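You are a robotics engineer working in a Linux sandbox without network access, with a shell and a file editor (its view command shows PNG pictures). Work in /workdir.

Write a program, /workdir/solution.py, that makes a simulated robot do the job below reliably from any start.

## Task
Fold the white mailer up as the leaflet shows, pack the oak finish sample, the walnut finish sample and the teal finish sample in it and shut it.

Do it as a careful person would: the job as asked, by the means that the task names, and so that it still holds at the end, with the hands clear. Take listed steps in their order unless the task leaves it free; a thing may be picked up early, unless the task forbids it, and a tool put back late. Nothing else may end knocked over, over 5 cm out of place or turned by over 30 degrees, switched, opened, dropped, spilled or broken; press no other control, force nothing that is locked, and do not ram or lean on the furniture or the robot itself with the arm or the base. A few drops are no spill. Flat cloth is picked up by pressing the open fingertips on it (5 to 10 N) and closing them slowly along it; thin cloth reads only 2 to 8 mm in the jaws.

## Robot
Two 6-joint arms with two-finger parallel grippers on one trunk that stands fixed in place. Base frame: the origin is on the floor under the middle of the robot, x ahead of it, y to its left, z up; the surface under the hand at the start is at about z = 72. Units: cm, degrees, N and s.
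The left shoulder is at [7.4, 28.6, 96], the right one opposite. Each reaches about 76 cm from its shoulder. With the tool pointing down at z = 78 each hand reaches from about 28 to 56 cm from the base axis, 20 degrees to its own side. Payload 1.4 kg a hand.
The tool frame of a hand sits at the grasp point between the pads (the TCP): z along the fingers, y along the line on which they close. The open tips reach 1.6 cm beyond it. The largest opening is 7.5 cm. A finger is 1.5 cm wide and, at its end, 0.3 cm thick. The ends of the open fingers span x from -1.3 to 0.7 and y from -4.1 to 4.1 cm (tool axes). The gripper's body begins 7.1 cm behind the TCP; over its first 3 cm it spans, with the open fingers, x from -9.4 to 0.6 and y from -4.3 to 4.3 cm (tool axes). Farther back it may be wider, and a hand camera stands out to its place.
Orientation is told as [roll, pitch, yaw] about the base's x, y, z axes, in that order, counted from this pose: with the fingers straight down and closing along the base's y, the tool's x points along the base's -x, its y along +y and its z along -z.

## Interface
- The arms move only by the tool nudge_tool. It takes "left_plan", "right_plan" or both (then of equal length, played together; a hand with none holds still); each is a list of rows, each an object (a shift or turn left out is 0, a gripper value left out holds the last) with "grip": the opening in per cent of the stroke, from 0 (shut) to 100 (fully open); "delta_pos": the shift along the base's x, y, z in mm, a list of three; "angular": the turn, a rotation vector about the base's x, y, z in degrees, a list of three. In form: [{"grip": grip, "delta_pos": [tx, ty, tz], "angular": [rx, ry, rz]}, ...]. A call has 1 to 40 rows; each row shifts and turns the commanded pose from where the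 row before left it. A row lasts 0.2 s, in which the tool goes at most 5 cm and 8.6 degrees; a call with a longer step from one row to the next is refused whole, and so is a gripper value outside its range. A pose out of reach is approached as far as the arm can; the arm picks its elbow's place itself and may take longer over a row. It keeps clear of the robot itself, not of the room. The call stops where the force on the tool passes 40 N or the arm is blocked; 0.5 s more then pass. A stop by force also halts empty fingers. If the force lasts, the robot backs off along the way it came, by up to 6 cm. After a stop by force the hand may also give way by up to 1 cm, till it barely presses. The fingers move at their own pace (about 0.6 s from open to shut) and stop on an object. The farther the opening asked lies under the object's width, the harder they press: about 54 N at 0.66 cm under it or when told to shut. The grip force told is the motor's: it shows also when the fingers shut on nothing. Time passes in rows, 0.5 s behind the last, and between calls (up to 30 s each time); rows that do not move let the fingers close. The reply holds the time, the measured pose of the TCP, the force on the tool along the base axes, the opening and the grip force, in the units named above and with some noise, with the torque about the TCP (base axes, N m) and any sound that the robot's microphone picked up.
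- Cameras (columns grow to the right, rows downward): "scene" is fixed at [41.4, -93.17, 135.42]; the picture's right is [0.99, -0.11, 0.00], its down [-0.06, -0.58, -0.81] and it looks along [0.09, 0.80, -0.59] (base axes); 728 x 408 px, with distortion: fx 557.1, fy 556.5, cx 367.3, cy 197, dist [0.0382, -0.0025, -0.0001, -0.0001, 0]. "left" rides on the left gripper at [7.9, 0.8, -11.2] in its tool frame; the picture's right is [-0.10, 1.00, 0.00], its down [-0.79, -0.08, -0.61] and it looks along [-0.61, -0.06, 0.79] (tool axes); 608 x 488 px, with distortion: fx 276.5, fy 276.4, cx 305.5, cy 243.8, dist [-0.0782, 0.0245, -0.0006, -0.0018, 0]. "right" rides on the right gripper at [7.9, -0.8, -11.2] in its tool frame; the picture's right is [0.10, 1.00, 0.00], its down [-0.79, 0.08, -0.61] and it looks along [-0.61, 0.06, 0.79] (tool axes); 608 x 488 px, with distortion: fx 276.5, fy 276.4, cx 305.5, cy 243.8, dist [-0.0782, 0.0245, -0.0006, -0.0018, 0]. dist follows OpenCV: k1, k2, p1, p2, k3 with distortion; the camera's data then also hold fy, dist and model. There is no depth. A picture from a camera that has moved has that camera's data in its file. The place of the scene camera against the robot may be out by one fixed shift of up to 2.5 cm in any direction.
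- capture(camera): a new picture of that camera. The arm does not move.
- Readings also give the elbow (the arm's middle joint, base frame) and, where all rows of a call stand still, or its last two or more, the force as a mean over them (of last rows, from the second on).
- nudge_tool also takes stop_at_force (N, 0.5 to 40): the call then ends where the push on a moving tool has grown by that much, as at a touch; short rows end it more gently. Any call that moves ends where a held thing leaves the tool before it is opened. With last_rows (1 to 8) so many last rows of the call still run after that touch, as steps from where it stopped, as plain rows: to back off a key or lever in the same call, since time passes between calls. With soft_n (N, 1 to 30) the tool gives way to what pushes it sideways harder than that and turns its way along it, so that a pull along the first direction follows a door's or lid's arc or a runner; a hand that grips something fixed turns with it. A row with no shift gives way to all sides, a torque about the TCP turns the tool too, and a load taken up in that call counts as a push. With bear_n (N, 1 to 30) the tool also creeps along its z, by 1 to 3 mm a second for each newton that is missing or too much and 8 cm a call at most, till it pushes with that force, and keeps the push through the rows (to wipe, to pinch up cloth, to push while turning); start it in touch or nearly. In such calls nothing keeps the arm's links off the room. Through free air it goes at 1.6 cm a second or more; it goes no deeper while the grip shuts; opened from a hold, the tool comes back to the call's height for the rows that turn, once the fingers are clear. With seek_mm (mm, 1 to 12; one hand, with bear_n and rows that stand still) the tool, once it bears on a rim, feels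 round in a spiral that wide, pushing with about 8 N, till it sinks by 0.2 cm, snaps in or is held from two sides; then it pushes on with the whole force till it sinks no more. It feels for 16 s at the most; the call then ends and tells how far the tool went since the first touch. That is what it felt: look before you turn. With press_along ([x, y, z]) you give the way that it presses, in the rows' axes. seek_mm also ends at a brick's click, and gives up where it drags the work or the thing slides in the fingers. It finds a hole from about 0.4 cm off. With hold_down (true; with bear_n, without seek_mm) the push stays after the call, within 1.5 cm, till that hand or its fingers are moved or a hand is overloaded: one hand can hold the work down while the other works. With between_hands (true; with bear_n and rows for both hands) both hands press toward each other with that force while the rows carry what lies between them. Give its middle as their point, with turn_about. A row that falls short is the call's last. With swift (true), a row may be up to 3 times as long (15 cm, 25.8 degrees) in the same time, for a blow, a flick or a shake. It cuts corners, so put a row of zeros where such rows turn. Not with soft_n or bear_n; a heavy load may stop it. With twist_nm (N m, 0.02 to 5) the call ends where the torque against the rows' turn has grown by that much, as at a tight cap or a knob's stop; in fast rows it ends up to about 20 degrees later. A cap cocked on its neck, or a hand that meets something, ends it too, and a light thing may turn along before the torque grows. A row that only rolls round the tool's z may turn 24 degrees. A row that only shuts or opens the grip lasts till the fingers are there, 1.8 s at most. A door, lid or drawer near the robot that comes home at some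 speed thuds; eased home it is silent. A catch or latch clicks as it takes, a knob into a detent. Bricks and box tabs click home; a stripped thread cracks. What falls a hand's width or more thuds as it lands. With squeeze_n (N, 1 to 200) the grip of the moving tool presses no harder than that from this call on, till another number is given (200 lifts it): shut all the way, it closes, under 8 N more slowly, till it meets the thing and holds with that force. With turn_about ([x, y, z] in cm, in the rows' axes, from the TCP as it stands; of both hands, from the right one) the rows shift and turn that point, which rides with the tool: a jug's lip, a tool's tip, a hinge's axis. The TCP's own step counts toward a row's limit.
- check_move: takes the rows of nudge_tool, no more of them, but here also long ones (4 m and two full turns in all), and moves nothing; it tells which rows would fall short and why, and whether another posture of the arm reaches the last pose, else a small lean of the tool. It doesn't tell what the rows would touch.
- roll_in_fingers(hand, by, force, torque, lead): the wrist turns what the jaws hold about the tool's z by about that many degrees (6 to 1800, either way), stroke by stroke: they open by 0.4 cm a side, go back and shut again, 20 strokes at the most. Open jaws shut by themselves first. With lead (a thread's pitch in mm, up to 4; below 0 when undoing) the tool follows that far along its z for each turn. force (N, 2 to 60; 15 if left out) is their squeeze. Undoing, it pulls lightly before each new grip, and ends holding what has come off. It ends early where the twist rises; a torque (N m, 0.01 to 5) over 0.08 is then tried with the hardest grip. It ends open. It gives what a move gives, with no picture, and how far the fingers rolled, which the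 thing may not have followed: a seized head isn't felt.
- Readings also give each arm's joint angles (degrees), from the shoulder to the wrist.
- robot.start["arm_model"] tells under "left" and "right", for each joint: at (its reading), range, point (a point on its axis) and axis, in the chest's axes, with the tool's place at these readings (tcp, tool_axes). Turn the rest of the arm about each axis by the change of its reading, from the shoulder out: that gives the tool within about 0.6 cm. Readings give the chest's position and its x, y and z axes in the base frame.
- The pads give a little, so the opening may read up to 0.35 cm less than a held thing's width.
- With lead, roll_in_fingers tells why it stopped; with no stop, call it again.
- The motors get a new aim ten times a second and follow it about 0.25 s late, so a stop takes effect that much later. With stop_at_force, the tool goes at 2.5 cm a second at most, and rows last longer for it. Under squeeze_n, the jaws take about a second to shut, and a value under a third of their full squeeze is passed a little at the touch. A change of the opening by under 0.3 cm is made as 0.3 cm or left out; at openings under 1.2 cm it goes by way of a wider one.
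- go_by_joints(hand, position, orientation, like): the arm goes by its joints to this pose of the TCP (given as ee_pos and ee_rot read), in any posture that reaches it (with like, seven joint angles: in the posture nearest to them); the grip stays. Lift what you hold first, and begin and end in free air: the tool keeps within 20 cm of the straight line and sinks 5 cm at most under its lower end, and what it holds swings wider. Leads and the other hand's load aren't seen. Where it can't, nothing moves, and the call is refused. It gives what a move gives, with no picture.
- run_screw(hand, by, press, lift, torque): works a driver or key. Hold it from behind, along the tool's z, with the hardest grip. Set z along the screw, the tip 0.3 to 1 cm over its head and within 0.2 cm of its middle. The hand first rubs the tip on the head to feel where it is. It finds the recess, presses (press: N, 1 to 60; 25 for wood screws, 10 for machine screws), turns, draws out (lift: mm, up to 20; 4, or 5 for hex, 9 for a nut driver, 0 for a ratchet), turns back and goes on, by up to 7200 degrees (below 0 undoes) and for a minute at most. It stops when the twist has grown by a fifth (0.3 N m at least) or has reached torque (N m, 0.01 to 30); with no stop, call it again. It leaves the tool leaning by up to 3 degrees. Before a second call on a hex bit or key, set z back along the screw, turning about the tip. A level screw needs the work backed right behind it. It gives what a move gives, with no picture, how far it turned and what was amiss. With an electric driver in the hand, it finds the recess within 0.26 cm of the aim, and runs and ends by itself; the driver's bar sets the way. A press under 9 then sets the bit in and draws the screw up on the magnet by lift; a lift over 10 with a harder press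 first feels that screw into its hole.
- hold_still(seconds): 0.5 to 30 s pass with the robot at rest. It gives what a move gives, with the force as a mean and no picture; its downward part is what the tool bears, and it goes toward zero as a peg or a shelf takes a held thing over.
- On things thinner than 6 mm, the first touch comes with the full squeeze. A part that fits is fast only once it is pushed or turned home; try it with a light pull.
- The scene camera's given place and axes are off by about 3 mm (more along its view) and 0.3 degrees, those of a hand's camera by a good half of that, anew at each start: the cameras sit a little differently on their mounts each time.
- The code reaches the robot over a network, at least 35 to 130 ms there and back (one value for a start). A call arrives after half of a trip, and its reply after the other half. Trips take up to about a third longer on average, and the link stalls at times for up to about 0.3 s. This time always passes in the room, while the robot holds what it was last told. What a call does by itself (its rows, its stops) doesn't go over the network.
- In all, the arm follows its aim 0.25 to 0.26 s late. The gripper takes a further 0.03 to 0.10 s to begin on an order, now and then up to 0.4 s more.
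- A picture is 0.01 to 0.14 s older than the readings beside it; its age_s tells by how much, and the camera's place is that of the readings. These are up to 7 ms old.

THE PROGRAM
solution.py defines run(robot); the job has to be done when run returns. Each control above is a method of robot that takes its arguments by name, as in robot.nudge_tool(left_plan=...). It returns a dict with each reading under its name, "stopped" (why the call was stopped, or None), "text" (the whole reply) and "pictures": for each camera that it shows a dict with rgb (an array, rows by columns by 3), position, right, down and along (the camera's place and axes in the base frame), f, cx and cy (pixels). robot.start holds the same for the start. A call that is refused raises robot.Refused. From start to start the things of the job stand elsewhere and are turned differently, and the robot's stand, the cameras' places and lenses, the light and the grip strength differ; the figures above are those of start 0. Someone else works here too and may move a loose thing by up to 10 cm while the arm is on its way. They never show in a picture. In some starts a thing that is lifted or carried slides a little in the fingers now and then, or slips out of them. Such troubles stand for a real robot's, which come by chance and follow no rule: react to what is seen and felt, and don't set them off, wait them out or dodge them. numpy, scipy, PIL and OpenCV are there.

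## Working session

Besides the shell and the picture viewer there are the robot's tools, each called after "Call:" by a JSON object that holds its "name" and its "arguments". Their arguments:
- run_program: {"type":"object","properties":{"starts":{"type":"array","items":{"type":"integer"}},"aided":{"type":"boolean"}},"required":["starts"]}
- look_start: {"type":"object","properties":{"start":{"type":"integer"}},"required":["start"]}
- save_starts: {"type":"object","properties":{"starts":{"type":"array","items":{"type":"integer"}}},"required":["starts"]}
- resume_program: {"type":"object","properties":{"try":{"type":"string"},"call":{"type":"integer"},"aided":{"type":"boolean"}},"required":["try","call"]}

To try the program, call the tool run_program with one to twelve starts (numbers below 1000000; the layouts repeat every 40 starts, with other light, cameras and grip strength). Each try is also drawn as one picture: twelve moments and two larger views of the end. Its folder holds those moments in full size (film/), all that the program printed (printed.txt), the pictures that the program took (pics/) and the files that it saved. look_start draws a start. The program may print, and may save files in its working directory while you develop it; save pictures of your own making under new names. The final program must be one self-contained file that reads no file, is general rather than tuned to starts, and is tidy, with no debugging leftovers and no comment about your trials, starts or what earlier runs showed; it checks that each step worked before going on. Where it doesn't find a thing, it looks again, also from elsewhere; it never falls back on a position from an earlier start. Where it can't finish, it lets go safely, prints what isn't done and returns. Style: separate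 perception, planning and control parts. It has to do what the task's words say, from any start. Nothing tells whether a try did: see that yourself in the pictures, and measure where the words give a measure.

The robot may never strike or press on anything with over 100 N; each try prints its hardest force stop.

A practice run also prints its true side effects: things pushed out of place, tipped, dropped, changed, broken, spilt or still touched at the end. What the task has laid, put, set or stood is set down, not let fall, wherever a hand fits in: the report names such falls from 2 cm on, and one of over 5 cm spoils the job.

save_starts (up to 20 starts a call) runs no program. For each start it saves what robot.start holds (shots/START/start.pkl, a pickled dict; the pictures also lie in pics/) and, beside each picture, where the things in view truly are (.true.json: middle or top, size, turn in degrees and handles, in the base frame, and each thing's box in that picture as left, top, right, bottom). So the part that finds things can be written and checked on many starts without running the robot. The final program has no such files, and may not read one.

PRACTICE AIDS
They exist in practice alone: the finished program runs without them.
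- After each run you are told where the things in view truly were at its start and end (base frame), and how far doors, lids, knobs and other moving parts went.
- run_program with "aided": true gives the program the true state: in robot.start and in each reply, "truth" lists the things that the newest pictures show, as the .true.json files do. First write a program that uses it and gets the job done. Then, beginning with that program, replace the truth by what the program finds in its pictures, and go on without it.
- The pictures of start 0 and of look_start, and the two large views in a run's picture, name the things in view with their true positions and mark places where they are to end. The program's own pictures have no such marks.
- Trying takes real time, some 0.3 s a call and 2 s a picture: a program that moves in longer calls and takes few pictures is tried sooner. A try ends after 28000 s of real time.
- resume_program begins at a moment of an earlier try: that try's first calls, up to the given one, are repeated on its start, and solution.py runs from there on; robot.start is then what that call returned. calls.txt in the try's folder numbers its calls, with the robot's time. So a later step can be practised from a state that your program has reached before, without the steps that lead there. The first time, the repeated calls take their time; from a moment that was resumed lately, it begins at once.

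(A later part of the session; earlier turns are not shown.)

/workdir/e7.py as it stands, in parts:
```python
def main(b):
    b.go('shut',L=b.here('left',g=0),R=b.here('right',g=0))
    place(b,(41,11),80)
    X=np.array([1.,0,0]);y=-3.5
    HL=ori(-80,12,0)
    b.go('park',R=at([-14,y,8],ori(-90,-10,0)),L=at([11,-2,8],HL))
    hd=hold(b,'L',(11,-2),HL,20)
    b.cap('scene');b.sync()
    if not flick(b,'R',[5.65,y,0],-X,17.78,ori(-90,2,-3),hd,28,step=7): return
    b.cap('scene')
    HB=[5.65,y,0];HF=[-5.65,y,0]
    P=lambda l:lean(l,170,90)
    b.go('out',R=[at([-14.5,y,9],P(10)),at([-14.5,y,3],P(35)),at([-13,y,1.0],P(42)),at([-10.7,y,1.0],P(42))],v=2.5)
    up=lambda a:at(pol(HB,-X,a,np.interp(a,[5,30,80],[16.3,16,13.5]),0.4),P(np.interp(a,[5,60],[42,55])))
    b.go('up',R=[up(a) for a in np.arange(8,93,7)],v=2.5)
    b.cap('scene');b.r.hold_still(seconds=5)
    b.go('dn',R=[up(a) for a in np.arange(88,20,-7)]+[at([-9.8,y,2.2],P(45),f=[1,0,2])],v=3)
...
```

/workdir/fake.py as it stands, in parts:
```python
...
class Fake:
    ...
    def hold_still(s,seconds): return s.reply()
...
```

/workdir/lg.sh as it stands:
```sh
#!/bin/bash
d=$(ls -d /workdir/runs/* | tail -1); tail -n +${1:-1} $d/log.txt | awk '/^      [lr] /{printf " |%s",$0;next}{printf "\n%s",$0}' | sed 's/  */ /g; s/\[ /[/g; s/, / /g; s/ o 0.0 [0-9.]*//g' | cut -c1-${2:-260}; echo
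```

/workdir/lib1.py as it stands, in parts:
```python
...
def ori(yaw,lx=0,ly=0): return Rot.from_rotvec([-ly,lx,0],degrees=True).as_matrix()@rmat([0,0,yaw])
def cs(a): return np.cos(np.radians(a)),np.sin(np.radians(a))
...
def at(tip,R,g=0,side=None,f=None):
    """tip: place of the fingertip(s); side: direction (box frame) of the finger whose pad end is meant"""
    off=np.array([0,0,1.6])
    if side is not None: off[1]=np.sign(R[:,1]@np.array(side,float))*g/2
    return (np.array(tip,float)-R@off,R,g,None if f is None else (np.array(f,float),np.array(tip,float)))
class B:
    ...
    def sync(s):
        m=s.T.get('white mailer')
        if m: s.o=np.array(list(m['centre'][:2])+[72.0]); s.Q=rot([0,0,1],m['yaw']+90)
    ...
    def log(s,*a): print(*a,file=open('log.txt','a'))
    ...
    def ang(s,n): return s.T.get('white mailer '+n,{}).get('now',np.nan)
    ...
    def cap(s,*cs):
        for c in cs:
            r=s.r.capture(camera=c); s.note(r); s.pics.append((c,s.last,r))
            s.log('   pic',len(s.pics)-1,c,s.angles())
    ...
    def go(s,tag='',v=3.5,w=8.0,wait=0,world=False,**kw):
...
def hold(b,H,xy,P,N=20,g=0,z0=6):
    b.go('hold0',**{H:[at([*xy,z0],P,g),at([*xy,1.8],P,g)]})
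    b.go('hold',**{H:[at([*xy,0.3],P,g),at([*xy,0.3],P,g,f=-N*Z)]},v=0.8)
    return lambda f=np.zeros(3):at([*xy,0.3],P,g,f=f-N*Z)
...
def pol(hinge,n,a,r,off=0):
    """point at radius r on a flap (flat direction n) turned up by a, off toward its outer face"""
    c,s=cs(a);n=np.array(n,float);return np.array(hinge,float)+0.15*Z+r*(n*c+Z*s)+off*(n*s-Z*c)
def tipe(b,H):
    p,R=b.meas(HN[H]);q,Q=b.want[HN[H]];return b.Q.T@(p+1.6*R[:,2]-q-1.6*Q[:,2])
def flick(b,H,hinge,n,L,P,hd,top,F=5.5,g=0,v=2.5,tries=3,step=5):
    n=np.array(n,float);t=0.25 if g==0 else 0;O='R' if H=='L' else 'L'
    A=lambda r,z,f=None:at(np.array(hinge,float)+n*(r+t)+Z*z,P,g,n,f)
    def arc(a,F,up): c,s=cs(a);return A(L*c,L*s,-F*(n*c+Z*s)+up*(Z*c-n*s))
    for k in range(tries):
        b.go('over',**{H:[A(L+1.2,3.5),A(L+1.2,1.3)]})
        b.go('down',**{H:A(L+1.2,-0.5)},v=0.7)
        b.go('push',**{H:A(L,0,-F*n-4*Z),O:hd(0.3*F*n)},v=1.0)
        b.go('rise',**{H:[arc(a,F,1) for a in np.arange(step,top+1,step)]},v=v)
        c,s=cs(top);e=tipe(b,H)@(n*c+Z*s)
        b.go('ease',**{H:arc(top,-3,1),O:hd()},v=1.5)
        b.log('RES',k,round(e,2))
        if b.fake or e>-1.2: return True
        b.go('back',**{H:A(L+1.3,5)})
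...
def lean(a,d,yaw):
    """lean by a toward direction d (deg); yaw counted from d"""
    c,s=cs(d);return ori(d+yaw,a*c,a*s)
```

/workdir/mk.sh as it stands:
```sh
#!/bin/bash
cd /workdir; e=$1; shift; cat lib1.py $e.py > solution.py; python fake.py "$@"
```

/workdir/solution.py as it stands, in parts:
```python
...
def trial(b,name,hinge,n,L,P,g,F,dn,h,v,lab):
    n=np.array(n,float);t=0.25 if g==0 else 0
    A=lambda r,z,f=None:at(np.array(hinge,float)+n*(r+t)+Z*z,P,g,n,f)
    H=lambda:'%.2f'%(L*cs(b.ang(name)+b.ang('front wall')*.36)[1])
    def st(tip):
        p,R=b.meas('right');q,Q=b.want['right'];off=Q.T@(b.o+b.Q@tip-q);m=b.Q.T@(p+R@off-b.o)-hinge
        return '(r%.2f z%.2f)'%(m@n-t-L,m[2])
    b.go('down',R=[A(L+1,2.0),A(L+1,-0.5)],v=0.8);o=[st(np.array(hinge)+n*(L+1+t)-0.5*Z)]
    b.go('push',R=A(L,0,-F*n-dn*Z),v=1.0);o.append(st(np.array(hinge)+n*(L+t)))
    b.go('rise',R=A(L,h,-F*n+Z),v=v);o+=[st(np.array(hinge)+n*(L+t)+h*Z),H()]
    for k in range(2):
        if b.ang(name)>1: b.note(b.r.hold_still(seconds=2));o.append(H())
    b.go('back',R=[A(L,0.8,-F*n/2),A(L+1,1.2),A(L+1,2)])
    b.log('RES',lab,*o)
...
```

```bash
cd /workdir
cat > e5.py <<'E'
def main(b):
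    X=np.array([1.,0,0]);y=-3.5
    b.go('rel',L=[at([11,-2,0.3],ori(-80,12,0)),at([9,-2,4],ori(-80,12,0))],R=at([-15,y,6],ori(-130,0,0)))
    HL=ori(-80,22,0)
    hd=hold(b,'L',(3.5,y),HL,27)
    n=-X;L=6.48;hinge=np.array([-5.65,y,0]);t=0.5
    for F in (5.5,8):
        P=ori(-135,5,0)
        A=lambda r,z,f=None:at(hinge+n*(r+t)+Z*z,P,0,n,f)
        def arc(a,F,up): c,s=cs(a);return A(L*c,L*s,-F*n+up*Z)
        b.go('over',R=[A(L+1.2,3.5),A(L+1.2,1.3)])
        b.go('down',R=A(L+1.2,-0.5),v=0.7)
        b.go('push',R=A(L,0,-F*n-4*Z),L=hd(0.3*F*n),v=1.0)
        for a in (8,16,24,32,45,60): b.go('rise',R=[arc(a-4,F,2),arc(a,F,3)],v=1.5)
        b.cap('scene')
        b.go('ease',R=arc(60,-3,1),L=hd(),v=1.5)
        b.go('back',R=A(L+1.3,7))
        if b.ang('front wall')>8: break
E
./mk.sh e5 21 40.7 11 75
```

```text
time 33
```

Call:
{"name": "resume_program", "arguments": {"try": "027_start21", "call": 27, "aided": true}}

```text
start 21: the program ran to its end; ended at 72 s after 27 calls; force stops 1, the hardest at 42 N; side effects: sample mailer is still touched; picture: runs/029_start21/film.png
truly, at the start (base frame, cm): white mailer middle [40.7, 5.3, 72.1], turned -67.0 degrees; oak finish sample middle [36.9, -24.5, 74.2], turned -94.0 degrees; white mailer inside top [41.0, 5.5, 72.3], turned -67.0 degrees; walnut finish sample middle [45.8, -25.0, 74.2], turned -94.0 degrees; teal finish sample middle [54.8, -25.6, 74.2], turned -94.0 degrees; white mailer front wall middle [32.5, 1.8, 72.1], turned to 0.0 degrees (shut 90.0, open 0.0); white mailer left front ear middle [27.9, 12.9, 72.1], turned to -0.0 degrees (shut 90.0, open 0.0); sample board middle [45.8, -25.0, 72.7], turned -94.0 degrees; white mailer right front ear middle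 [37.3, -9.2, 72.1], turned to -0.0 degrees (shut 90.0, open 0.0); white mailer left outer wall middle [35.5, 17.3, 72.1], turned to -0.0 degrees (shut 90.0, open 0.0); white mailer right inner wall middle [48.6, -13.3, 72.1], turned to 0.0 degrees (shut 90.0, open 0.0); white mailer left wall top middle [34.1, 20.6, 72.1], turned to 0.0 degrees (shut 90.0, open 0.0); white mailer right wall top middle [47.2, -10.0, 72.1], turned to 0.0 degrees (shut 90.0, open 0.0); white mailer right outer wall middle [45.8, -6.7, 72.1], turned to -0.0 degrees (shut 90.0, open 0.0); white mailer left inner wall middle [32.7, 23.9, 72.1], turned to 0.0 degrees (shut 90.0, open 0.0); white mailer back wall middle [48.9, 8.8, 72.1], turned to -0.0 degrees (shut 90.0, open 0.0)
truly, at the end (base frame, cm): white mailer middle [40.2, 10.5, 72.2], turned -15.0 degrees; oak finish sample middle [36.9, -24.5, 74.2], turned -94.0 degrees; white mailer inside top [40.3, 10.9, 72.3], turned -15.0 degrees; walnut finish sample middle [45.8, -25.0, 74.2], turned -94.0 degrees; white mailer back wall middle [42.5, 19.1, 72.1], turned to 0.0 degrees (shut 90.0, open 0.0); white mailer front wall middle [38.0, 1.9, 72.2], turned to -0.0 degrees (shut 90.0, open 0.0); white mailer right front ear middle [49.6, -1.1, 72.2], turned to 0.2 degrees (shut 90.0, open 0.0); white mailer lid middle [44.8, 27.5, 72.2], turned to 0.1 degrees (shut 90.0, open 0.0); white mailer right back ear middle [54.1, 15.9, 72.2], turned to 0.1 degrees (shut 90.0, open 0.0); white mailer left back ear middle [30.9, 22.0, 72.2], turned to 0.1 degrees (shut 90.0, open 0.0); white mailer right outer wall middle [52.9, 7.1, 72.2], turned to 0.1 degrees (shut 90.0, open 0.0); white mailer left outer wall middle [27.6, 13.9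, 72.2], turned to 0.0 degrees (shut 90.0, open 0.0); white mailer right lid wing middle [55.5, 24.7, 72.2], turned to 0.1 degrees (shut 90.0, open 0.0); white mailer left lid wing middle [34.0, 30.4, 72.2], turned to 0.1 degrees (shut 90.0, open 0.0); white mailer right wall top middle [56.4, 6.2, 72.2], turned to -0.1 degrees (shut 90.0, open 0.0); white mailer left wall top middle [24.1, 14.8, 72.2], turned to -0.1 degrees (shut 90.0, open 0.0)
truly, parts that move: white mailer front wall turns from 90 (shut) to 0 (open) degrees: 0 at the start, 0 to 8.6 on the way, -0 at the end; white mailer left front ear turns from 90 (shut) to 0 (open) degrees: -0 at the start, -0 to 0.3 on the way, 0.3 at the end; white mailer right front ear turns from 90 (shut) to 0 (open) degrees: -0 at the start, -0 to 0.2 on the way, 0.2 at the end; white mailer left outer wall turns from 90 (shut) to 0 (open) degrees: -0 at the start, -0 to 1.8 on the way, 0 at the end; white mailer right inner wall turns from 90 (shut) to 0 (open) degrees: 0 at the start, 0 to 0 on the way, 0 at the end; white mailer left wall top turns from 90 (shut) to 0 (open) degrees: 0 at the start, -0.1 to 0 on the way, -0.1 at the end; white mailer right wall top turns from 90 (shut) to 0 (open) degrees: 0 at the start, -0.1 to 0 on the way, -0.1 at the end; white mailer right outer wall turns from 90 (shut) to 0 (open) degrees: -0 at the start, -0 to 1.7 on the way, 0.1 at the end
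```

```bash
cd /workdir && ./lg.sh
```

```text
rel t 40.1 M[-0.3 0.2 0.2] -15 t0 | l [10.7 -1.7 0.4] e [1.7 0.3 -3.6] F [4.0 1.5 4.3] | r [-15.2 -3.7 6.2] e [-0.2 -0.2 0.2] F [0.4 0.0 0.6]
hold0 t 41.5 M[-0.5 0.3 0.2] -15 t0 | l [4.8 -1.2 0.5] e [1.3 2.3 -1.3] F [-3.8 3.7 14.0]
hold t 44.6 M[-0.6 0.4 0.2] -15 t0 stopped in row 12 (left hand): the force on the tool passed its limit at 42 N (the readings are from after the stop); the commanded pose is now the measured one | l [4.5 0.4 0.9] e [1. 3.9 0.6] F [-0.7 -0.7 2.8]
over t 45.6 M[-0.6 0.4 0.1] -15 t0 | r [-13.7 -3.6 1.5] e [0.1 -0.1 0.2] F [0.4 0.1 -0.2]
down t 46.9 M[-0.6 0.4 0.1] -15 t0 | r [-13.7 -3.6 0.2] e [0.2 -0.1 0.7] F [-0.8 -2.3 2.7]
push t 49.3 M[-0.6 0.4 0.2] -15 t0 | l [4.6 0.4 0.5] e [1.1 3.9 0.2] F [-3.9 3.2 33.7] | r [-12.2 -3.8 0.2] e [0.4 -0.3 0.2] F [-1.0 -6.0 4.1]
rise t 50.5 M[-0.6 0.4 0.3] -15 t2 bw=2 fw=4 | r [-12.2 -3.9 1.4] e [0.4 -0.4 0.5] F [-1.1 -4.0 -1.7]
rise t 51.6 M[-0.5 0.4 0.5] -15 t4 bw=4 fw=5 low=1 row=1 | r [-12.1 -3.9 2.2] e [0.3 -0.4 0.4] F [2.1 -4.2 -1.8]
rise t 52.6 M[-0.6 0.4 0.2] -15 t0 | r [-8.6 -3.9 4. ] e [3.5 -0.4 1.4] F [0.3 0.7 0.0]
rise t 53.6 M[-0.6 0.4 0.2] -15 t0 | r [-7.7 -4.3 5.2] e [4. -0.8 1.8] F [-0.8 -0.2 -0.6]
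rise t 54.7 M[-0.6 0.4 0.2] -15 t0 | r [-6.6 -4.1 6.9] e [4.2 -0.6 2.3] F [-0.8 -0.8 0.0]
rise t 55.7 M[-0.6 0.4 0.2] -15 t0 | r [-5.1 -4.1 8. ] e [4.3 -0.6 2.4] F [-1.2 -1.6 -0.1]
 pic 0 scene M[-0.6 0.4 0.2] -15 t0 
ease t 57.5 M[-0.6 0.4 0.2] -15 t0 | l [4.6 0.4 0.5] e [1.1 3.9 0.2] F [-2.1 2.5 33.0] | r [-11. -3.4 5.7] e [-1.6 0.1 0.1] F [1.0 0.8 -0.2]
back t 58.4 M[-0.6 0.4 0.2] -15 t0 | r [-13.8 -3.6 6.9] e [0.1 -0.1 -0.1] F [2.2 2.2 0.1]
over t 59.6 M[-0.6 0.4 0.2] -15 t0 | r [-13.7 -3.7 1.7] e [0.2 -0.2 0.4] F [0.1 0.2 -0.4]
down t 60.9 M[-0.6 0.4 0.2] -15 t0 | r [-13.5 -3.7 0.2] e [0.4 -0.2 0.7] F [0.8 0.6 3.7]
push t 62.9 M[-0.6 0.4 0.2] -15 t0 | l [4.5 0.4 0.5] e [1. 3.9 0.2] F [-2.5 5.0 34.1] | r [-12.2 -3.7 0.3] e [0.5 -0.2 0.3] F [-1.8 -7.9 4.2]
rise t 64.1 M[-0.6 0.4 0.3] -15 t1 bw=2 fw=4 | r [-12.1 -3.8 1.4] e [0.5 -0.3 0.5] F [-2.3 -5.7 -1.7]
rise t 65.2 M[-0.6 0.4 0.6] -15 t4 bw=4 fw=6 low=1 row=1 | r [-12. -3.8 2.4] e [0.4 -0.3 0.6] F [0.5 -7.0 -0.3]
rise t 66.3 M[-0.5 0.3 0.8] -15 t6 bw=6 fw=7 low=1 row=1 | r [-11.8 -3.8 3.1] e [0.2 -0.3 0.5] F [0.0 -6.1 0.2]
rise t 67.4 M[-0.5 0.3 1. ] -15 t8 bw=8 fw=9 low=2 row=2 | r [-11.7 -3.8 4. ] e [-0. -0.3 0.5] F [-1.2 -7.5 -1.3]
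rise t 68.4 M[-0.6 0.4 0.2] -15 t0 | r [-5.5 -3.7 6.8] e [5.3 -0.2 2.2] F [-1.3 -0.6 -0.4]
rise t 69.5 M[-0.6 0.4 0.2] -15 t0 | r [-3.8 -4.3 9. ] e [5.6 -0.8 3.3] F [-1.4 -1.8 -0.3]
 pic 1 scene M[-0.6 0.4 0.2] -15 t0 
ease t 71.5 M[-0.6 0.4 0.2] -15 t0 | l [4.7 0.4 0.5] e [1.2 3.9 0.2] F [-2.5 2.5 33.6] | r [-10.9 -3.3 5.6] e [-1.5 0.2 0. ] F [0.8 1.2 0.0]
back t 72.3 M[-0.6 0.4 0.2] -15 t0 | r [-13.7 -3.6 6.5] e [0.2 -0.1 -0.5] F [2.8 1.3 -1.2]
```

```bash
cd /workdir && cut -c1-110 runs/027_start21/calls.txt | sed -n 18,30p; head -c 1500 runs/027_start21/log.txt | cut -c1-100 | head -5; grep -n -E '^(park|hold0|hold) ' runs/027_start21/log.txt | cut -c1-100
```

```text
18 25.4 s nudge_tool
19 27.1 s nudge_tool
20 29.7 s nudge_tool
21 31.0 s nudge_tool
22 32.8 s nudge_tool
23 32.9 s capture
24 34.0 s nudge_tool
25 35.2 s nudge_tool
26 37.7 s nudge_tool
27 37.8 s capture
28 39.0 s nudge_tool
29 40.3 s nudge_tool
30 41.9 s nudge_tool
shut t 1.2 M[0.  0.  0.1] -67 t0  
      l [-13.5   3.2  22.5] e [-0. -0. -0.] F [0.2, 0.1, -1.1] o 0.0 44.1
      r [-19.1 -22.7  22.6] e [ 0. -0.  0.] F [0.3, 0.4, -0.3] o 0.0 44.5
over t 3.8 M[40.7  5.3 72.1] -67 t0  
      l [46.3 15.1 74.2] e [0.3 0.1 0.4] F [-0.6, 0.4, 0.7] o 0.0 44.0
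64:park t 34.0 M[0.  0.  0.2] -15 t0  
67:hold0 t 35.2 M[0.  0.  0.2] -15 t0  
69:hold t 37.7 M[0.  0.  0.2] -15 t0  
```

```bash
cd /workdir && python - <<'E'
s=open('e7.py').read()
a=s.index("    b.go('shut'");c=s.index("    X=np.array")
s=s[:a]+s[c:]
s=s.replace("    b.go('park',R=at([-14,y,8],ori(-90,-10,0)),L=at([11,-2,8],HL))\n","    b.go('park',R=at([-15,y,7],ori(-130,0,0)),L=at([11,-2,8],HL))\n")
s=s.replace("17.78,ori(-90,2,-3),hd,28,step=7)","18.0,ori(-130,4,0),hd,28,step=7)")
open('e7.py','w').write(s)
E
./mk.sh e7 21 40.7 11 75
```

```text
time 48
```

Call:
{"name": "resume_program", "arguments": {"try": "027_start21", "call": 24, "aided": true}}

```text
start 21: the program ran to its end; ended at 111 s after 42 calls; force stops 1, the hardest at 40 N; side effects: none; picture: runs/030_start21/film.png
truly, at the start (base frame, cm): white mailer middle [40.7, 5.3, 72.1], turned -67.0 degrees; oak finish sample middle [36.9, -24.5, 74.2], turned -94.0 degrees; white mailer inside top [41.0, 5.5, 72.3], turned -67.0 degrees; walnut finish sample middle [45.8, -25.0, 74.2], turned -94.0 degrees; teal finish sample middle [54.8, -25.6, 74.2], turned -94.0 degrees; white mailer front wall middle [32.5, 1.8, 72.1], turned to 0.0 degrees (shut 90.0, open 0.0); white mailer left front ear middle [27.9, 12.9, 72.1], turned to -0.0 degrees (shut 90.0, open 0.0); sample board middle [45.8, -25.0, 72.7], turned -94.0 degrees; white mailer right front ear middle [37.3, -9.2, 72.1], turned to -0.0 degrees (shut 90.0, open 0.0); white mailer left outer wall middle [35.5, 17.3, 72.1], turned to -0.0 degrees (shut 90.0, open 0.0); white mailer right inner wall middle [48.6, -13.3, 72.1], turned to 0.0 degrees (shut 90.0, open 0.0); white mailer left wall top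 middle [34.1, 20.6, 72.1], turned to 0.0 degrees (shut 90.0, open 0.0); white mailer right wall top middle [47.2, -10.0, 72.1], turned to 0.0 degrees (shut 90.0, open 0.0); white mailer right outer wall middle [45.8, -6.7, 72.1], turned to -0.0 degrees (shut 90.0, open 0.0); white mailer left inner wall middle [32.7, 23.9, 72.1], turned to 0.0 degrees (shut 90.0, open 0.0); white mailer back wall middle [48.9, 8.8, 72.1], turned to -0.0 degrees (shut 90.0, open 0.0)
truly, at the end (base frame, cm): white mailer middle [39.4, 13.1, 75.7], turned -20.0 degrees; oak finish sample middle [36.9, -24.5, 74.2], turned -94.0 degrees; white mailer inside top [39.5, 13.5, 75.6], turned -20.0 degrees; walnut finish sample middle [45.8, -25.0, 74.2], turned -94.0 degrees; teal finish sample middle [54.8, -25.6, 74.2], turned -94.0 degrees; white mailer left lid wing middle [34.7, 32.4, 72.2], turned to 0.1 degrees (shut 90.0, open 0.0); white mailer left back ear middle [30.8, 24.4, 72.2], turned to 0.0 degrees (shut 90.0, open 0.0); white mailer back wall middle [42.1, 20.3, 72.2], turned to 38.5 degrees (shut 90.0, open 0.0); white mailer lid middle [45.1, 28.5, 72.2], turned to 0.3 degrees (shut 90.0, open 0.0); white mailer right front ear middle [48.5, 3.2, 81.9], turned to 0.0 degrees (shut 90.0, open 0.0); white mailer front wall middle [37.2, 7.4, 82.0], turned to 18.1 degrees (shut 90.0, open 0.0); white mailer left outer wall middle [27.1, 17.7, 75.8], turned to 1.1 degrees (shut 90.0, open 0.0); white mailer left wall top middle [23.8, 19.0, 75.8], turned to -0.1 degrees (shut 90.0, open 0.0); white mailer tuck flap middle [48.0, 36.3, 72.2], turned to 0.2 degrees (shut 90.0, open 0.0); white mailer right outer wall middle [51.7, 8.6, 75.8], turned to 0.5 degrees (shut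 90.0, open 0.0); white mailer left inner wall middle [20.5, 20.3, 75.9], turned to -0.1 degrees (shut 90.0, open 0.0)
truly, parts that move: white mailer front wall turns from 90 (shut) to 0 (open) degrees: 0 at the start, -0.2 to 40.3 on the way, 18.1 at the end; white mailer left front ear turns from 90 (shut) to 0 (open) degrees: -0 at the start, -0 to -0 on the way, -0 at the end; white mailer right front ear turns from 90 (shut) to 0 (open) degrees: -0 at the start, -0 to 0.1 on the way, 0 at the end; white mailer left outer wall turns from 90 (shut) to 0 (open) degrees: -0 at the start, -0 to 1.5 on the way, 1.1 at the end; white mailer right inner wall turns from 90 (shut) to 0 (open) degrees: 0 at the start, 0 to 0 on the way, -0 at the end; white mailer left wall top turns from 90 (shut) to 0 (open) degrees: 0 at the start, -0.1 to 0 on the way, -0.1 at the end; white mailer right wall top turns from 90 (shut) to 0 (open) degrees: 0 at the start, -0.1 to 0 on the way, -0.1 at the end; white mailer right outer wall turns from 90 (shut) to 0 (open) degrees: -0 at the start, -0 to 0.8 on the way, 0.5 at the end
```

```bash
cd /workdir && ./lg.sh
```

```text
park t 35.8 M[0. 0. 0.2] -15 t0 | l [11.1 -2.2 8.1] e [0.1 -0.2 0.1] F [0.7 0.6 -0.1] | r [-15.1 -3.6 7.1] e [-0.1 -0.1 0.1] F [1.9 0.8 0.7]
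hold0 t 37.0 M[0. 0. 0.2] -15 t0 | l [11.1 -2.4 2. ] e [0.1 -0.4 0.2] F [-1.7 -0.7 0.5]
hold t 39.5 M[0. 0. 0.2] -15 t0 | l [11.2 -2.1 0.3] e [0.2 -0.1 0. ] F [-1.3 -0.3 20.1]
 pic 0 scene M[0. 0. 0.2] -15 t0 
over t 40.8 M[0. 0. 0.2] -15 t0 | r [-13.9 -3.6 1.7] e [-0.1 -0.1 0.4] F [-1.3 -1.4 0.9]
down t 42.1 M[0. 0. 0.2] -15 t0 | r [-13.8 -3.6 0.2] e [0. -0.1 0.7] F [-0.6 0.4 4.0]
push t 44.0 M[0. 0. 0.2] -15 t0 | l [11.1 -2.1 0.3] e [0.1 -0.1 0. ] F [1.3 2.0 19.2] | r [-11.7 -3.8 0.2] e [0.9 -0.3 0.2] F [-1.5 -2.8 1.7]
rise t 45.6 M[0. 0. 0.2] -15 t0 fw=0 | r [-7.7 -4. 8.8] e [2.8 -0.5 0.3] F [-2.8 -2.0 -0.2]
ease t 46.9 M[0. 0. 0.2] -15 t0 fw=0 | l [11.2 -2.1 0.3] e [0.2 -0.1 -0. ] F [-2.0 0.0 19.7] | r [-11.7 -3.4 8.8] e [-1.2 0.1 0.4] F [-0.1 -0.5 -0.9]
RES 0 -2.35
back t 47.9 M[0. 0. 0.2] -15 t0 fw=0 | r [-14. -3.6 4.9] e [-0.1 -0.1 -0.1] F [0.9 1.2 1.3]
over t 49.0 M[0. 0. 0.2] -15 t0 fw=0 | r [-13.8 -3.6 1.6] e [-0. -0.1 0.3] F [-1.9 -0.3 0.9]
down t 50.2 M[0. 0. 0.2] -15 t0 fw=0 | r [-13.7 -3.8 0.2] e [0.1 -0.3 0.7] F [0.3 -0.9 2.7]
push t 51.9 M[0. 0. 0.2] -15 t0 fw=0 | l [11.2 -2.1 0.3] e [0.2 -0.1 -0. ] F [0.3 1.5 19.4] | r [-11.7 -3.8 0.3] e [0.9 -0.3 0.3] F [0.7 -2.5 1.7]
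rise t 53.5 M[0.5 0. 2.7] -15 t24 bw=22 fw=6 l=2 | r [-9.9 -3.8 8.4] e [0.6 -0.3 -0. ] F [-3.3 -5.5 -0.1]
ease t 55.0 M[0. 0. 0.4] -15 t3 bw=2 l=0 | l [11.3 -2.1 0.3] e [0.3 -0.1 0. ] F [0.1 0.8 19.8] | r [-11.7 -3.4 8.9] e [-1.2 0.1 0.5] F [2.1 1.3 -0.6]
RES 1 -0.57
 pic 1 scene M[0. 0. 0.4] -15 t3 bw=2 l=0
out t 58.1 M[0. 0. 0.3] -15 t2 bw=2 l=0 | r [-11.6 -3.5 0.8] e [-0.9 -0. -0.2] F [-1.5 -5.1 2.9]
up t 61.4 M[5.3 -0. 5.8] -14 t85 bw=84 fw=2 l=1 | r [5. -3.6 13.5] e [-0.7 -0.1 -0.2] F [-2.0 -3.2 -0.2]
 pic 2 scene M[5.3 -0. 5.8] -14 t85 bw=84 fw=2 l=1
dn t 70.2 M[1.7 -0.1 4.1] -14 t44 bw=43 fw=1 l=1 | r [-8.9 -3.9 3.9] e [0.9 -0.4 1.7] F [-1.6 -0.5 0.3]
 pic 3 scene M[1.7 -0.1 4.1] -14 t44 bw=43 fw=1 l=1
rel t 73.0 M[1.6 -0.1 4. ] -14 t43 bw=42 fw=1 l=1 | l [3.4 -0.3 7. ] e [-0.1 -0.3 0. ] F [1.1 0.8 -0.6]
rock t 74.8 M[0.3 -0.1 2. ] -14 t19 bw=40 fw=4 | l [1.7 -0.4 1.9] e [0.3 -0.4 1. ] F [0.3 1.3 3.8]
hold t 77.4 M[0.2 -0.1 0.6] -14 t5 bw=39 fw=11 low=1 row=1 stopped in row 10 (left hand): the force on the tool passed its limit at 40 N (the readings are from after the stop); the commanded pose is now the measured one | l [1.3 -0.3 0.9] e [-0.2 -0.3 0.6] F [
 pic 4 scene M[0.2 -0.1 0.6] -14 t5 bw=39 fw=11 low=1 row=1
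fw t 79.8 M[1.6 -0.4 0.6] -7 t5 bw=39 fw=40 low=1 row=1 | r [-6.7 -4.9 5.2] e [0.1 -1.4 0.8] F [1.7 -6.2 -0.6]
fw t 82.0 M[6.4 2.2 0.1] -1 t0 bw=38 fw=18 low=0 row=0 | r [-3.5 -2.7 1.1] e [-0.7 0.8 -2. ] F [-1.5 -3.0 3.3]
 pic 5 scene M[6.4 2.2 0.1] -1 t0 bw=38 fw=18 low=0 row=0
rel t 83.8 M[6.4 2.2 0.1] -1 t0 bw=38 fw=18 low=0 row=0 | l [2.3 2.8 5.1] e [0.3 -0.2 -0.9] F [1.4 -0.3 -2.1] | r [-3.7 -2.8 0.8] e [-0.9 0.7 -2.2] F [0.7 -0.4 7.1]
side t 87.0 M[1.7 2.1 3.7] -22 t38 bw=38 fw=18 low=0 row=0 | l [12.9 4. 2.5] e [0.4 0. -0.7] F [-1.3 -0.4 0.3]
 pic 6 scene M[1.7 2.1 3.7] -22 t38 bw=38 fw=18 low=0 row=0
bw t 90.0 M[1.7 2.1 3.7] -22 t38 bw=38 fw=18 low=0 row=0 | l [3.3 4.7 3.4] e [-0.4 0.7 -0.9] F [1.0 1.0 -0.2]
 pic 7 scene M[1.7 2.1 3.7] -22 t38 bw=38 fw=18 low=0 row=0
bw t 91.3 M[0.8 2.1 2.7] -21 t26 bw=38 fw=22 low=2 row=0 | l [2.2 4.7 2.5] e [-0.1 0.7 -0.9] F [-1.0 2.9 4.2]
 pic 8 scene M[0.8 2.1 2.7] -21 t26 bw=38 fw=22 low=2 row=0
rel t 106.9 M[1.5 1.9 3.7] -20 t39 bw=38 fw=18 low=1 row=0 | l [12.3 5.8 5.6] e [0.3 -0.2 -0.4] F [-0.9 -1.0 0.6]
rel t 110.5 M[1.5 1.9 3.7] -20 t39 bw=38 fw=18 low=1 row=0 | r [-12.3 -3.3 9.5] e [0.7 0.2 0.5] F [-0.3 -0.9 -0.3]
 pic 9 scene M[1.5 1.9 3.7] -20 t39 bw=38 fw=18 low=1 row=0
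 pic 10 left M[1.5 1.9 3.7] -20 t39 bw=38 fw=18 low=1 row=0
 pic 11 right M[1.5 1.9 3.7] -20 t39 bw=38 fw=18 low=1 row=0
```

```bash
cd /workdir && python - <<'E'
s=open('lib1.py').read()
a=s.index("def flick(");c=s.index("J1=dict")
s=s[:a]+'''def flick(b,H,hinge,n,L,P,hd,top,F=6,g=0,v=1.5,tries=4,step=5,ease=True,ff=0.4):
    n=np.array(n,float);t=0.45;O='R' if H=='L' else 'L'
    A=lambda r,z,f=None:at(np.array(hinge,float)+n*(r+t)+Z*z,P,g,n,f)
    def arc(a,F,up): c,s=cs(a);return A(L*c,L*s,-F*(n*c+Z*s)+up*(Z*c-n*s))
    for k in range(tries):
        b.go('over',**{H:[A(L+1.2,3.5),A(L+1.2,1.3)]})
        b.go('down',**{H:A(L+1.2,-0.5)},v=0.7)
        b.go('push',**{H:[A(L,0,-F*n-4*Z),A(L,0,-F*n-2*Z)],O:hd(ff*F*n)},v=0.8)
        b.go('rise',**{H:[A(L,0,-F*n-Z),A(L,0,-F*n),A(L,0.4,-F*n+.5*Z),A(L,1.0,-F*n+Z)]+[arc(a,F,1) for a in np.arange(np.degrees(2/L),top+1,np.degrees(1.4/L))]},v=v)
        c,s=cs(top);e=tipe(b,H)@(n*c+Z*s)
        b.log('RES',k,round(e,2))
        if ease or e<-1.2: b.go('ease',**{H:arc(top,-3,1),O:hd()},v=1.5)
        if b.fake or e>-1.2: return True
        b.go('back',**{H:[A(L+1.3,max(5,L*s)),A(L+1.3,5)]})
def sweep(b,H,fn,As,F,tag='sw',seg=2,v=1.5,cmax=4,gain=1.2,**kw):
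    """fn(a)->(tip,R,normal); follows with a force that is corrected from the tip's error"""
    c=np.zeros(3)
    for i in range(0,len(As),seg):
        b.go(tag,**{H:[at(p,R,f=F*np.array(n)+c) for p,R,n in map(fn,As[i:i+seg])]},v=v,**kw)
        c=c-gain*tipe(b,H);c*=min(1,cmax/max(np.linalg.norm(c),1e-6))
    return c
'''+s[c:]
s=s.replace('''    b.go('hold',**{H:[at([*xy,0.3],P,g),at([*xy,0.3],P,g,f=-N*Z)]},v=0.8)''','''    for k in range(2):
        if not b.go('hold',**{H:[at([*xy,0.3],P,g),at([*xy,0.3],P,g,f=-N*Z)]},v=0.7)['stopped']: break''')
open('lib1.py','w').write(s)
E
cat > e7.py <<'E'
def main(b):
    X=np.array([1.,0,0]);y=-3.5
    HL=ori(-80,12,0)
    b.go('park',R=at([-15,y,7],ori(-130,0,0)),L=at([11,-2,8],HL))
    hd=hold(b,'L',(11,-2),HL,18)
    if not flick(b,'R',[5.65,y,0],-X,17.78,ori(-130,4,0),hd,42): return
    b.cap('scene');b.sync2=0
    HB=[5.65,y,0];HF=[-5.65,y,0]
    P=lambda l:lean(l,170,90)
    b.go('out',R=[at([-14.5,y,12],P(10)),at([-15,y,3],P(35)),at([-13.5,y,1.0],P(42)),at([-10.7,y,1.2],P(42))],v=2.5)
    up=lambda a:at(pol(HB,-X,a,np.interp(a,[5,30,80],[16.3,16,13.5]),0.4),P(np.interp(a,[5,60],[42,55])))
    b.go('up',R=[up(a) for a in np.arange(8,93,7)],v=2.5,wait=10)
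    b.go('dn',R=[up(a) for a in np.arange(88,20,-7)]+[at([-10.2,y,1.3],P(45))],v=3)
    H2=ori(-80,28,0)
    b.go('rel',L=[at([11,-2,0.3],HL),at([9,-2,5],HL),at([2,-2,8],H2)],v=2)
    b.go('rock',L=[at(pol([5.65,-2,0],-X,a,6.8,-0.15),H2) for a in (50,35,20,8)],v=1.2)
    b.go('hold',L=[at([-1.2,-2,0.3],H2),at([-1.2,-2,0.3],H2,f=-18*Z)],v=0.7)
    b.cap('scene');b.sync()
    def fw(a):
        c,s=cs(a);return pol(HF,-X,a,np.interp(a,[30,140],[5.0,4.2]),0.4),P(np.interp(a,[30,140],[45,55])),[s,0,c]
    c=sweep(b,'R',fw,np.arange(30,141,10),5,'fw')
    p,R,n=fw(140);b.go('fw',R=at(p,R,f=[3,0,-7]),v=1.5)
    b.cap('scene')
    S=lean(64,15,-90)
    b.go('rel',L=[at([-1.2,-2,0.3],H2),at([3,0,6],H2)],R=[at(p,R,f=[2,0,-7]),at(p,R,f=[2,0,-14])],v=2)
    b.go('side',L=[at([4,8,10],H2),at([9,17,12],lean(30,10,-90)),at([14,17,7],lean(50,10,-90)),at([13.5,10,3.5],lean(62,15,-90)),at([12.5,4,3.2],S)],v=4.5)
    b.cap('scene')
    def bw(a):
        c,s=cs(a);return pol([5.65,4,0],X,a,4.6,0.4),lean(np.interp(a,[70,140],[64,35]),15,-90),[-s,0,c]
    sweep(b,'L',bw,np.arange(50,141,10),5,'bw')
    b.go('bw',L=at(*bw(140)[:2],f=[-4,0,-7]))
    b.cap('scene');b.r.hold_still(seconds=12)
    b.go('rel',L=[at(*bw(a)[:2]) for a in np.arange(140,69,-10)]+[at([12,6,6],S)],v=2.5)
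    b.go('rel',R=[at(*fw(a)[:2]) for a in np.arange(140,69,-10)]+[at([-13,y,9],P(40))],v=2.5)
    b.cap('scene','left','right')
E
./mk.sh e7 21 40.7 11 75
```

```text
time 60
```

Call:
{"name": "resume_program", "arguments": {"try": "027_start21", "call": 24, "aided": true}}

```text
start 21: the program ran to its end; ended at 120 s after 46 calls; force stops 0; side effects: sample mailer front is still touched; picture: runs/031_start21/film.png
truly, at the start (base frame, cm): white mailer middle [40.7, 5.3, 72.1], turned -67.0 degrees; oak finish sample middle [36.9, -24.5, 74.2], turned -94.0 degrees; white mailer inside top [41.0, 5.5, 72.3], turned -67.0 degrees; walnut finish sample middle [45.8, -25.0, 74.2], turned -94.0 degrees; teal finish sample middle [54.8, -25.6, 74.2], turned -94.0 degrees; white mailer front wall middle [32.5, 1.8, 72.1], turned to 0.0 degrees (shut 90.0, open 0.0); white mailer left front ear middle [27.9, 12.9, 72.1], turned to -0.0 degrees (shut 90.0, open 0.0); sample board middle [45.8, -25.0, 72.7], turned -94.0 degrees; white mailer right front ear middle [37.3, -9.2, 72.1], turned to -0.0 degrees (shut 90.0, open 0.0); white mailer left outer wall middle [35.5, 17.3, 72.1], turned to -0.0 degrees (shut 90.0, open 0.0); white mailer right inner wall middle [48.6, -13.3, 72.1], turned to 0.0 degrees (shut 90.0, open 0.0); white mailer left wall top middle [34.1, 20.6, 72.1], turned to 0.0 degrees (shut 90.0, open 0.0); white mailer right wall top middle [47.2, -10.0, 72.1], turned to 0.0 degrees (shut 90.0, open 0.0); white mailer right outer wall middle [45.8, -6.7, 72.1], turned to -0.0 degrees (shut 90.0, open 0.0); white mailer left inner wall middle [32.7, 23.9, 72.1], turned to 0.0 degrees (shut 90.0, open 0.0); white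 mailer back wall middle [48.9, 8.8, 72.1], turned to -0.0 degrees (shut 90.0, open 0.0)
truly, at the end (base frame, cm): white mailer middle [48.4, 19.2, 72.1], turned -74.0 degrees; oak finish sample middle [36.9, -24.5, 74.2], turned -94.0 degrees; white mailer inside top [48.8, 19.3, 72.3], turned -74.0 degrees; walnut finish sample middle [45.8, -25.0, 74.2], turned -94.0 degrees; teal finish sample middle [54.8, -25.6, 74.2], turned -94.0 degrees; white mailer left front ear middle [39.3, 29.0, 75.2], turned to -1.0 degrees (shut 90.0, open 0.0); white mailer front wall middle [42.7, 17.5, 75.4], turned to 85.2 degrees (shut 90.0, open 0.0); white mailer left outer wall middle [44.7, 31.8, 72.2], turned to 0.1 degrees (shut 90.0, open 0.0); white mailer right front ear middle [46.1, 6.0, 75.2], turned to -1.0 degrees (shut 90.0, open 0.0); white mailer left wall top middle [43.7, 35.2, 72.2], turned to -0.0 degrees (shut 90.0, open 0.0); white mailer left inner wall middle [42.7, 38.6, 72.2], turned to -0.0 degrees (shut 90.0, open 0.0); white mailer right inner wall middle [54.1, -0.2, 72.2], turned to 0.0 degrees (shut 90.0, open 0.0); white mailer right wall top middle [53.1, 3.2, 72.2], turned to 0.0 degrees (shut 90.0, open 0.0); white mailer right outer wall middle [52.1, 6.6, 72.2], turned to 0.0 degrees (shut 90.0, open 0.0); white mailer left back ear middle [53.3, 33.2, 72.9], turned to 0.4 degrees (shut 90.0, open 0.0); white mailer back wall middle [56.9, 21.7, 72.9], turned to 13.5 degrees (shut 90.0, open 0.0)
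truly, parts that move: white mailer front wall turns from 90 (shut) to 0 (open) degrees: 0 at the start, 0 to 137.6 on the way, 85.2 at the end; white mailer left front ear turns from 90 (shut) to 0 (open) degrees: -0 at the start, -4.4 to -0 on the way, -1 at the end; white mailer right front ear turns from 90 (shut) to 0 (open) degrees: -0 at the start, -4.4 to 0.1 on the way, -1 at the end; white mailer left outer wall turns from 90 (shut) to 0 (open) degrees: -0 at the start, -0 to 0.4 on the way, 0.1 at the end; white mailer right inner wall turns from 90 (shut) to 0 (open) degrees: 0 at the start, 0 to 0 on the way, 0 at the end; white mailer left wall top turns from 90 (shut) to 0 (open) degrees: 0 at the start, -0.1 to 0 on the way, -0 at the end; white mailer right wall top turns from 90 (shut) to 0 (open) degrees: 0 at the start, -0.1 to 0 on the way, 0 at the end; white mailer right outer wall turns from 90 (shut) to 0 (open) degrees: -0 at the start, -0 to 0.6 on the way, 0 at the end
```

```bash
cd /workdir && ./lg.sh | grep -v -E '^(over|down|hold0|park| pic)'
```

```text
hold t 39.9 M[0. 0. 0.2] -15 t0 | l [11.3 -2. 0.3] e [0.3 0. 0. ] F [-1.2 -0.3 18.1]
push t 44.4 M[0. 0. 0.2] -15 t0 | l [11. -2. 0.3] e [0. -0. 0.] F [0.2 2.7 17.1] | r [-11.7 -3.9 0.3] e [0.9 -0.4 0.3] F [-2.1 -4.2 0.7]
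rise t 47.7 M[0. 0. 0.2] -15 t0 fw=0 | r [-5.3 -3.7 12.1] e [2.6 -0.2 0. ] F [-1.8 -2.0 1.0]
RES 0 -1.93
ease t 48.9 M[0. 0. 0.2] -15 t0 fw=0 | l [11.3 -2. 0.3] e [0.3 -0. 0. ] F [0.7 -0.3 17.3] | r [-8.8 -3.5 12.5] e [-0.8 0. 0.6] F [0.0 -0.5 -0.4]
back t 50.4 M[0. 0. 0.2] -15 t0 fw=0 | r [-13.8 -3.8 5.4] e [0.1 -0.3 0.4] F [0.1 0.4 1.7]
push t 54.7 M[0. 0. 0.2] -15 t0 | l [11.1 -2. 0.3] e [0.1 -0. 0. ] F [-0.3 2.2 17.3] | r [-11.7 -3.9 0.4] e [0.9 -0.4 0.4] F [0.6 -2.6 -1.1]
rise t 58.0 M[1.1 -0. 3.8] -15 t36 bw=34 fw=6 l=2 | r [-7.8 -3.8 11.6] e [0.1 -0.3 -0.4] F [-3.0 -5.8 1.1]
RES 1 -0.34
ease t 59.8 M[0. 0. 0.8] -15 t7 bw=7 fw=0 l=1 | l [11.4 -2. 0.3] e [0.4 -0. -0. ] F [-0.9 0.7 17.5] | r [-8.8 -3.5 12.7] e [-0.8 -0. 0.8] F [-0.8 -1.2 -0.3]
out t 63.2 M[0. 0. 0.8] -15 t7 bw=7 l=1 | r [-10.9 -3.6 1.4] e [-0.2 -0.1 0.2] F [-0.4 0.3 0.1]
up t 68.4 M[5.2 0. 6. ] -15 t85 bw=83 fw=2 l=2 | r [4.9 -3.7 13.4] e [-0.8 -0.2 -0.3] F [-0.7 -2.3 0.1]
dn t 71.5 M[1.3 -0.1 3.8] -15 t39 bw=39 fw=1 l=1 | r [-10.4 -3.5 1.5] e [-0.2 -0. 0.2] F [-0.5 0.3 0.7]
rel t 74.1 M[1.2 0. 3.7] -15 t39 bw=38 fw=1 l=1 | l [2.1 -2.2 8.1] e [0.1 -0.2 0.1] F [1.8 0.1 0.5]
rock t 76.6 M[0. 0. 1.1] -15 t9 bw=36 fw=1 l=0 | l [-0.7 -2.3 1.7] e [0.4 -0.3 0.4] F [0.7 0.0 1.4]
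hold t 79.6 M[-0.1 -0. 0.1] -14 t0 bw=36 fw=15 row=1 | l [-0.6 -2.2 0.3] e [0.6 -0.2 0. ] F [-1.7 0.3 17.7]
fw t 81.4 M[0. 0. 0.1] -14 t0 bw=36 fw=29 row=1 | r [-10.1 -3.3 2.6] e [-0.4 0.2 -0.4] F [-1.0 -4.5 -2.3]
fw t 82.4 M[0. 0. 0.1] -14 t0 bw=36 fw=47 row=1 | r [-8.8 -3.3 4.2] e [-0.4 0.2 0.1] F [-1.5 -5.2 -0.1]
fw t 83.5 M[0. 0. 0.1] -14 t0 bw=36 fw=68 row=1 | r [-7.1 -3.4 5.1] e [-0.2 0.1 0.5] F [-2.4 -4.2 1.0]
fw t 84.5 M[0. 0. 0.1] -14 t0 bw=36 fw=83 row=1 | r [-5.8 -3.6 4.6] e [-0.5 -0.1 0. ] F [-1.7 -4.9 0.2]
fw t 85.6 M[0. 0. 0.1] -14 t0 bw=36 fw=98 row=1 | r [-5. -3.4 3.1] e [-1.2 0.1 -1. ] F [-2.3 -5.9 1.1]
fw t 86.6 M[0. 0. 0.1] -14 t0 bw=36 fw=132 | r [-4. -3.8 2.5] e [-1.3 -0.3 -0.6] F [-3.6 -10.5 4.6]
fw t 88.1 M[0. 0. 0.1] -14 t0 bw=36 fw=134 | r [-4. -3.7 2.2] e [-1.3 -0.2 -0.9] F [-1.6 -9.1 9.2]
rel t 90.7 M[0.2 0. 0.1] -14 t0 bw=36 fw=136 lfe=-1 rfe=-1 | l [3. -0.1 5.8] e [0. -0.1 -0.2] F [0.4 -0.3 -1.2] | r [-3.9 -3.6 2. ] e [-1.2 -0.1 -1.2] F [-1.6 -4.9 14.0]
side t 93.9 M[0.9 -2.9 0.1] -32 t0 bw=18 fw=135 lfe=-2 llw=-2 l=-4 rfe=-2 | l [14.8 3.8 3.2] e [2.3 -0.2 -0. ] F [-3.0 7.9 3.4]
bw t 95.7 M[-0.4 -4.4 0.1] -31 t0 bw=24 fw=137 llw=-1 l=-4 rfe=-2 | l [12.4 2.6 4.6] e [4.1 -1.4 0.6] F [-0.1 19.8 7.1]
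bw t 96.9 M[-0.4 -4.4 0.1] -31 t0 bw=29 fw=138 lfe=-4 llw=4 l=-4 rfe=-4 | l [11.6 2.7 5.3] e [4.8 -1.3 0.7] F [-2.6 27.7 11.5]
bw t 98.0 M[-0.8 -5.7 0.1] -34 t0 fw=138 lfe=-4 llw=4 rfe=-4 | l [7.4 2.4 6.1] e [2.1 -1.6 1.4] F [-2.3 11.8 11.9]
bw t 99.0 M[1.1 -6.8 0.1] -48 t0 bw=13 fw=116 lfe=-1 llw=4 rfe=-1 | l [2.3 3.7 5.4] e [-1.4 -0.3 1.1] F [0.7 1.9 5.5]
bw t 100.1 M[1.1 -6.8 0.2] -48 t0 bw=13 fw=107 lfe=-1 rfe=-1 | l [1. 4.6 5.1] e [-1.4 0.6 1.7] F [-1.3 3.3 11.5]
bw t 100.9 M[1.1 -6.8 0.1] -48 t0 bw=13 fw=120 lfe=-1 rfe=-1 | l [1.9 3.7 4.2] e [-0.5 -0.3 0.8] F [0.5 0.8 5.6]
rel t 116.5 M[9.9 -5.5 0.2] -73 t0 bw=14 fw=88 lfe=-1 llw=4 rfe=-1 | l [11.8 5.7 6.6] e [-0.2 -0.3 0.6] F [-1.8 -1.4 1.1]
rel t 119.9 M[9.9 -5.5 0.1] -73 t0 bw=14 fw=85 lfe=-1 llw=4 rfe=-1 | r [-13.1 -3.3 8.9] e [-0.1 0.2 -0.1] F [-1.5 -1.2 0.6]
```

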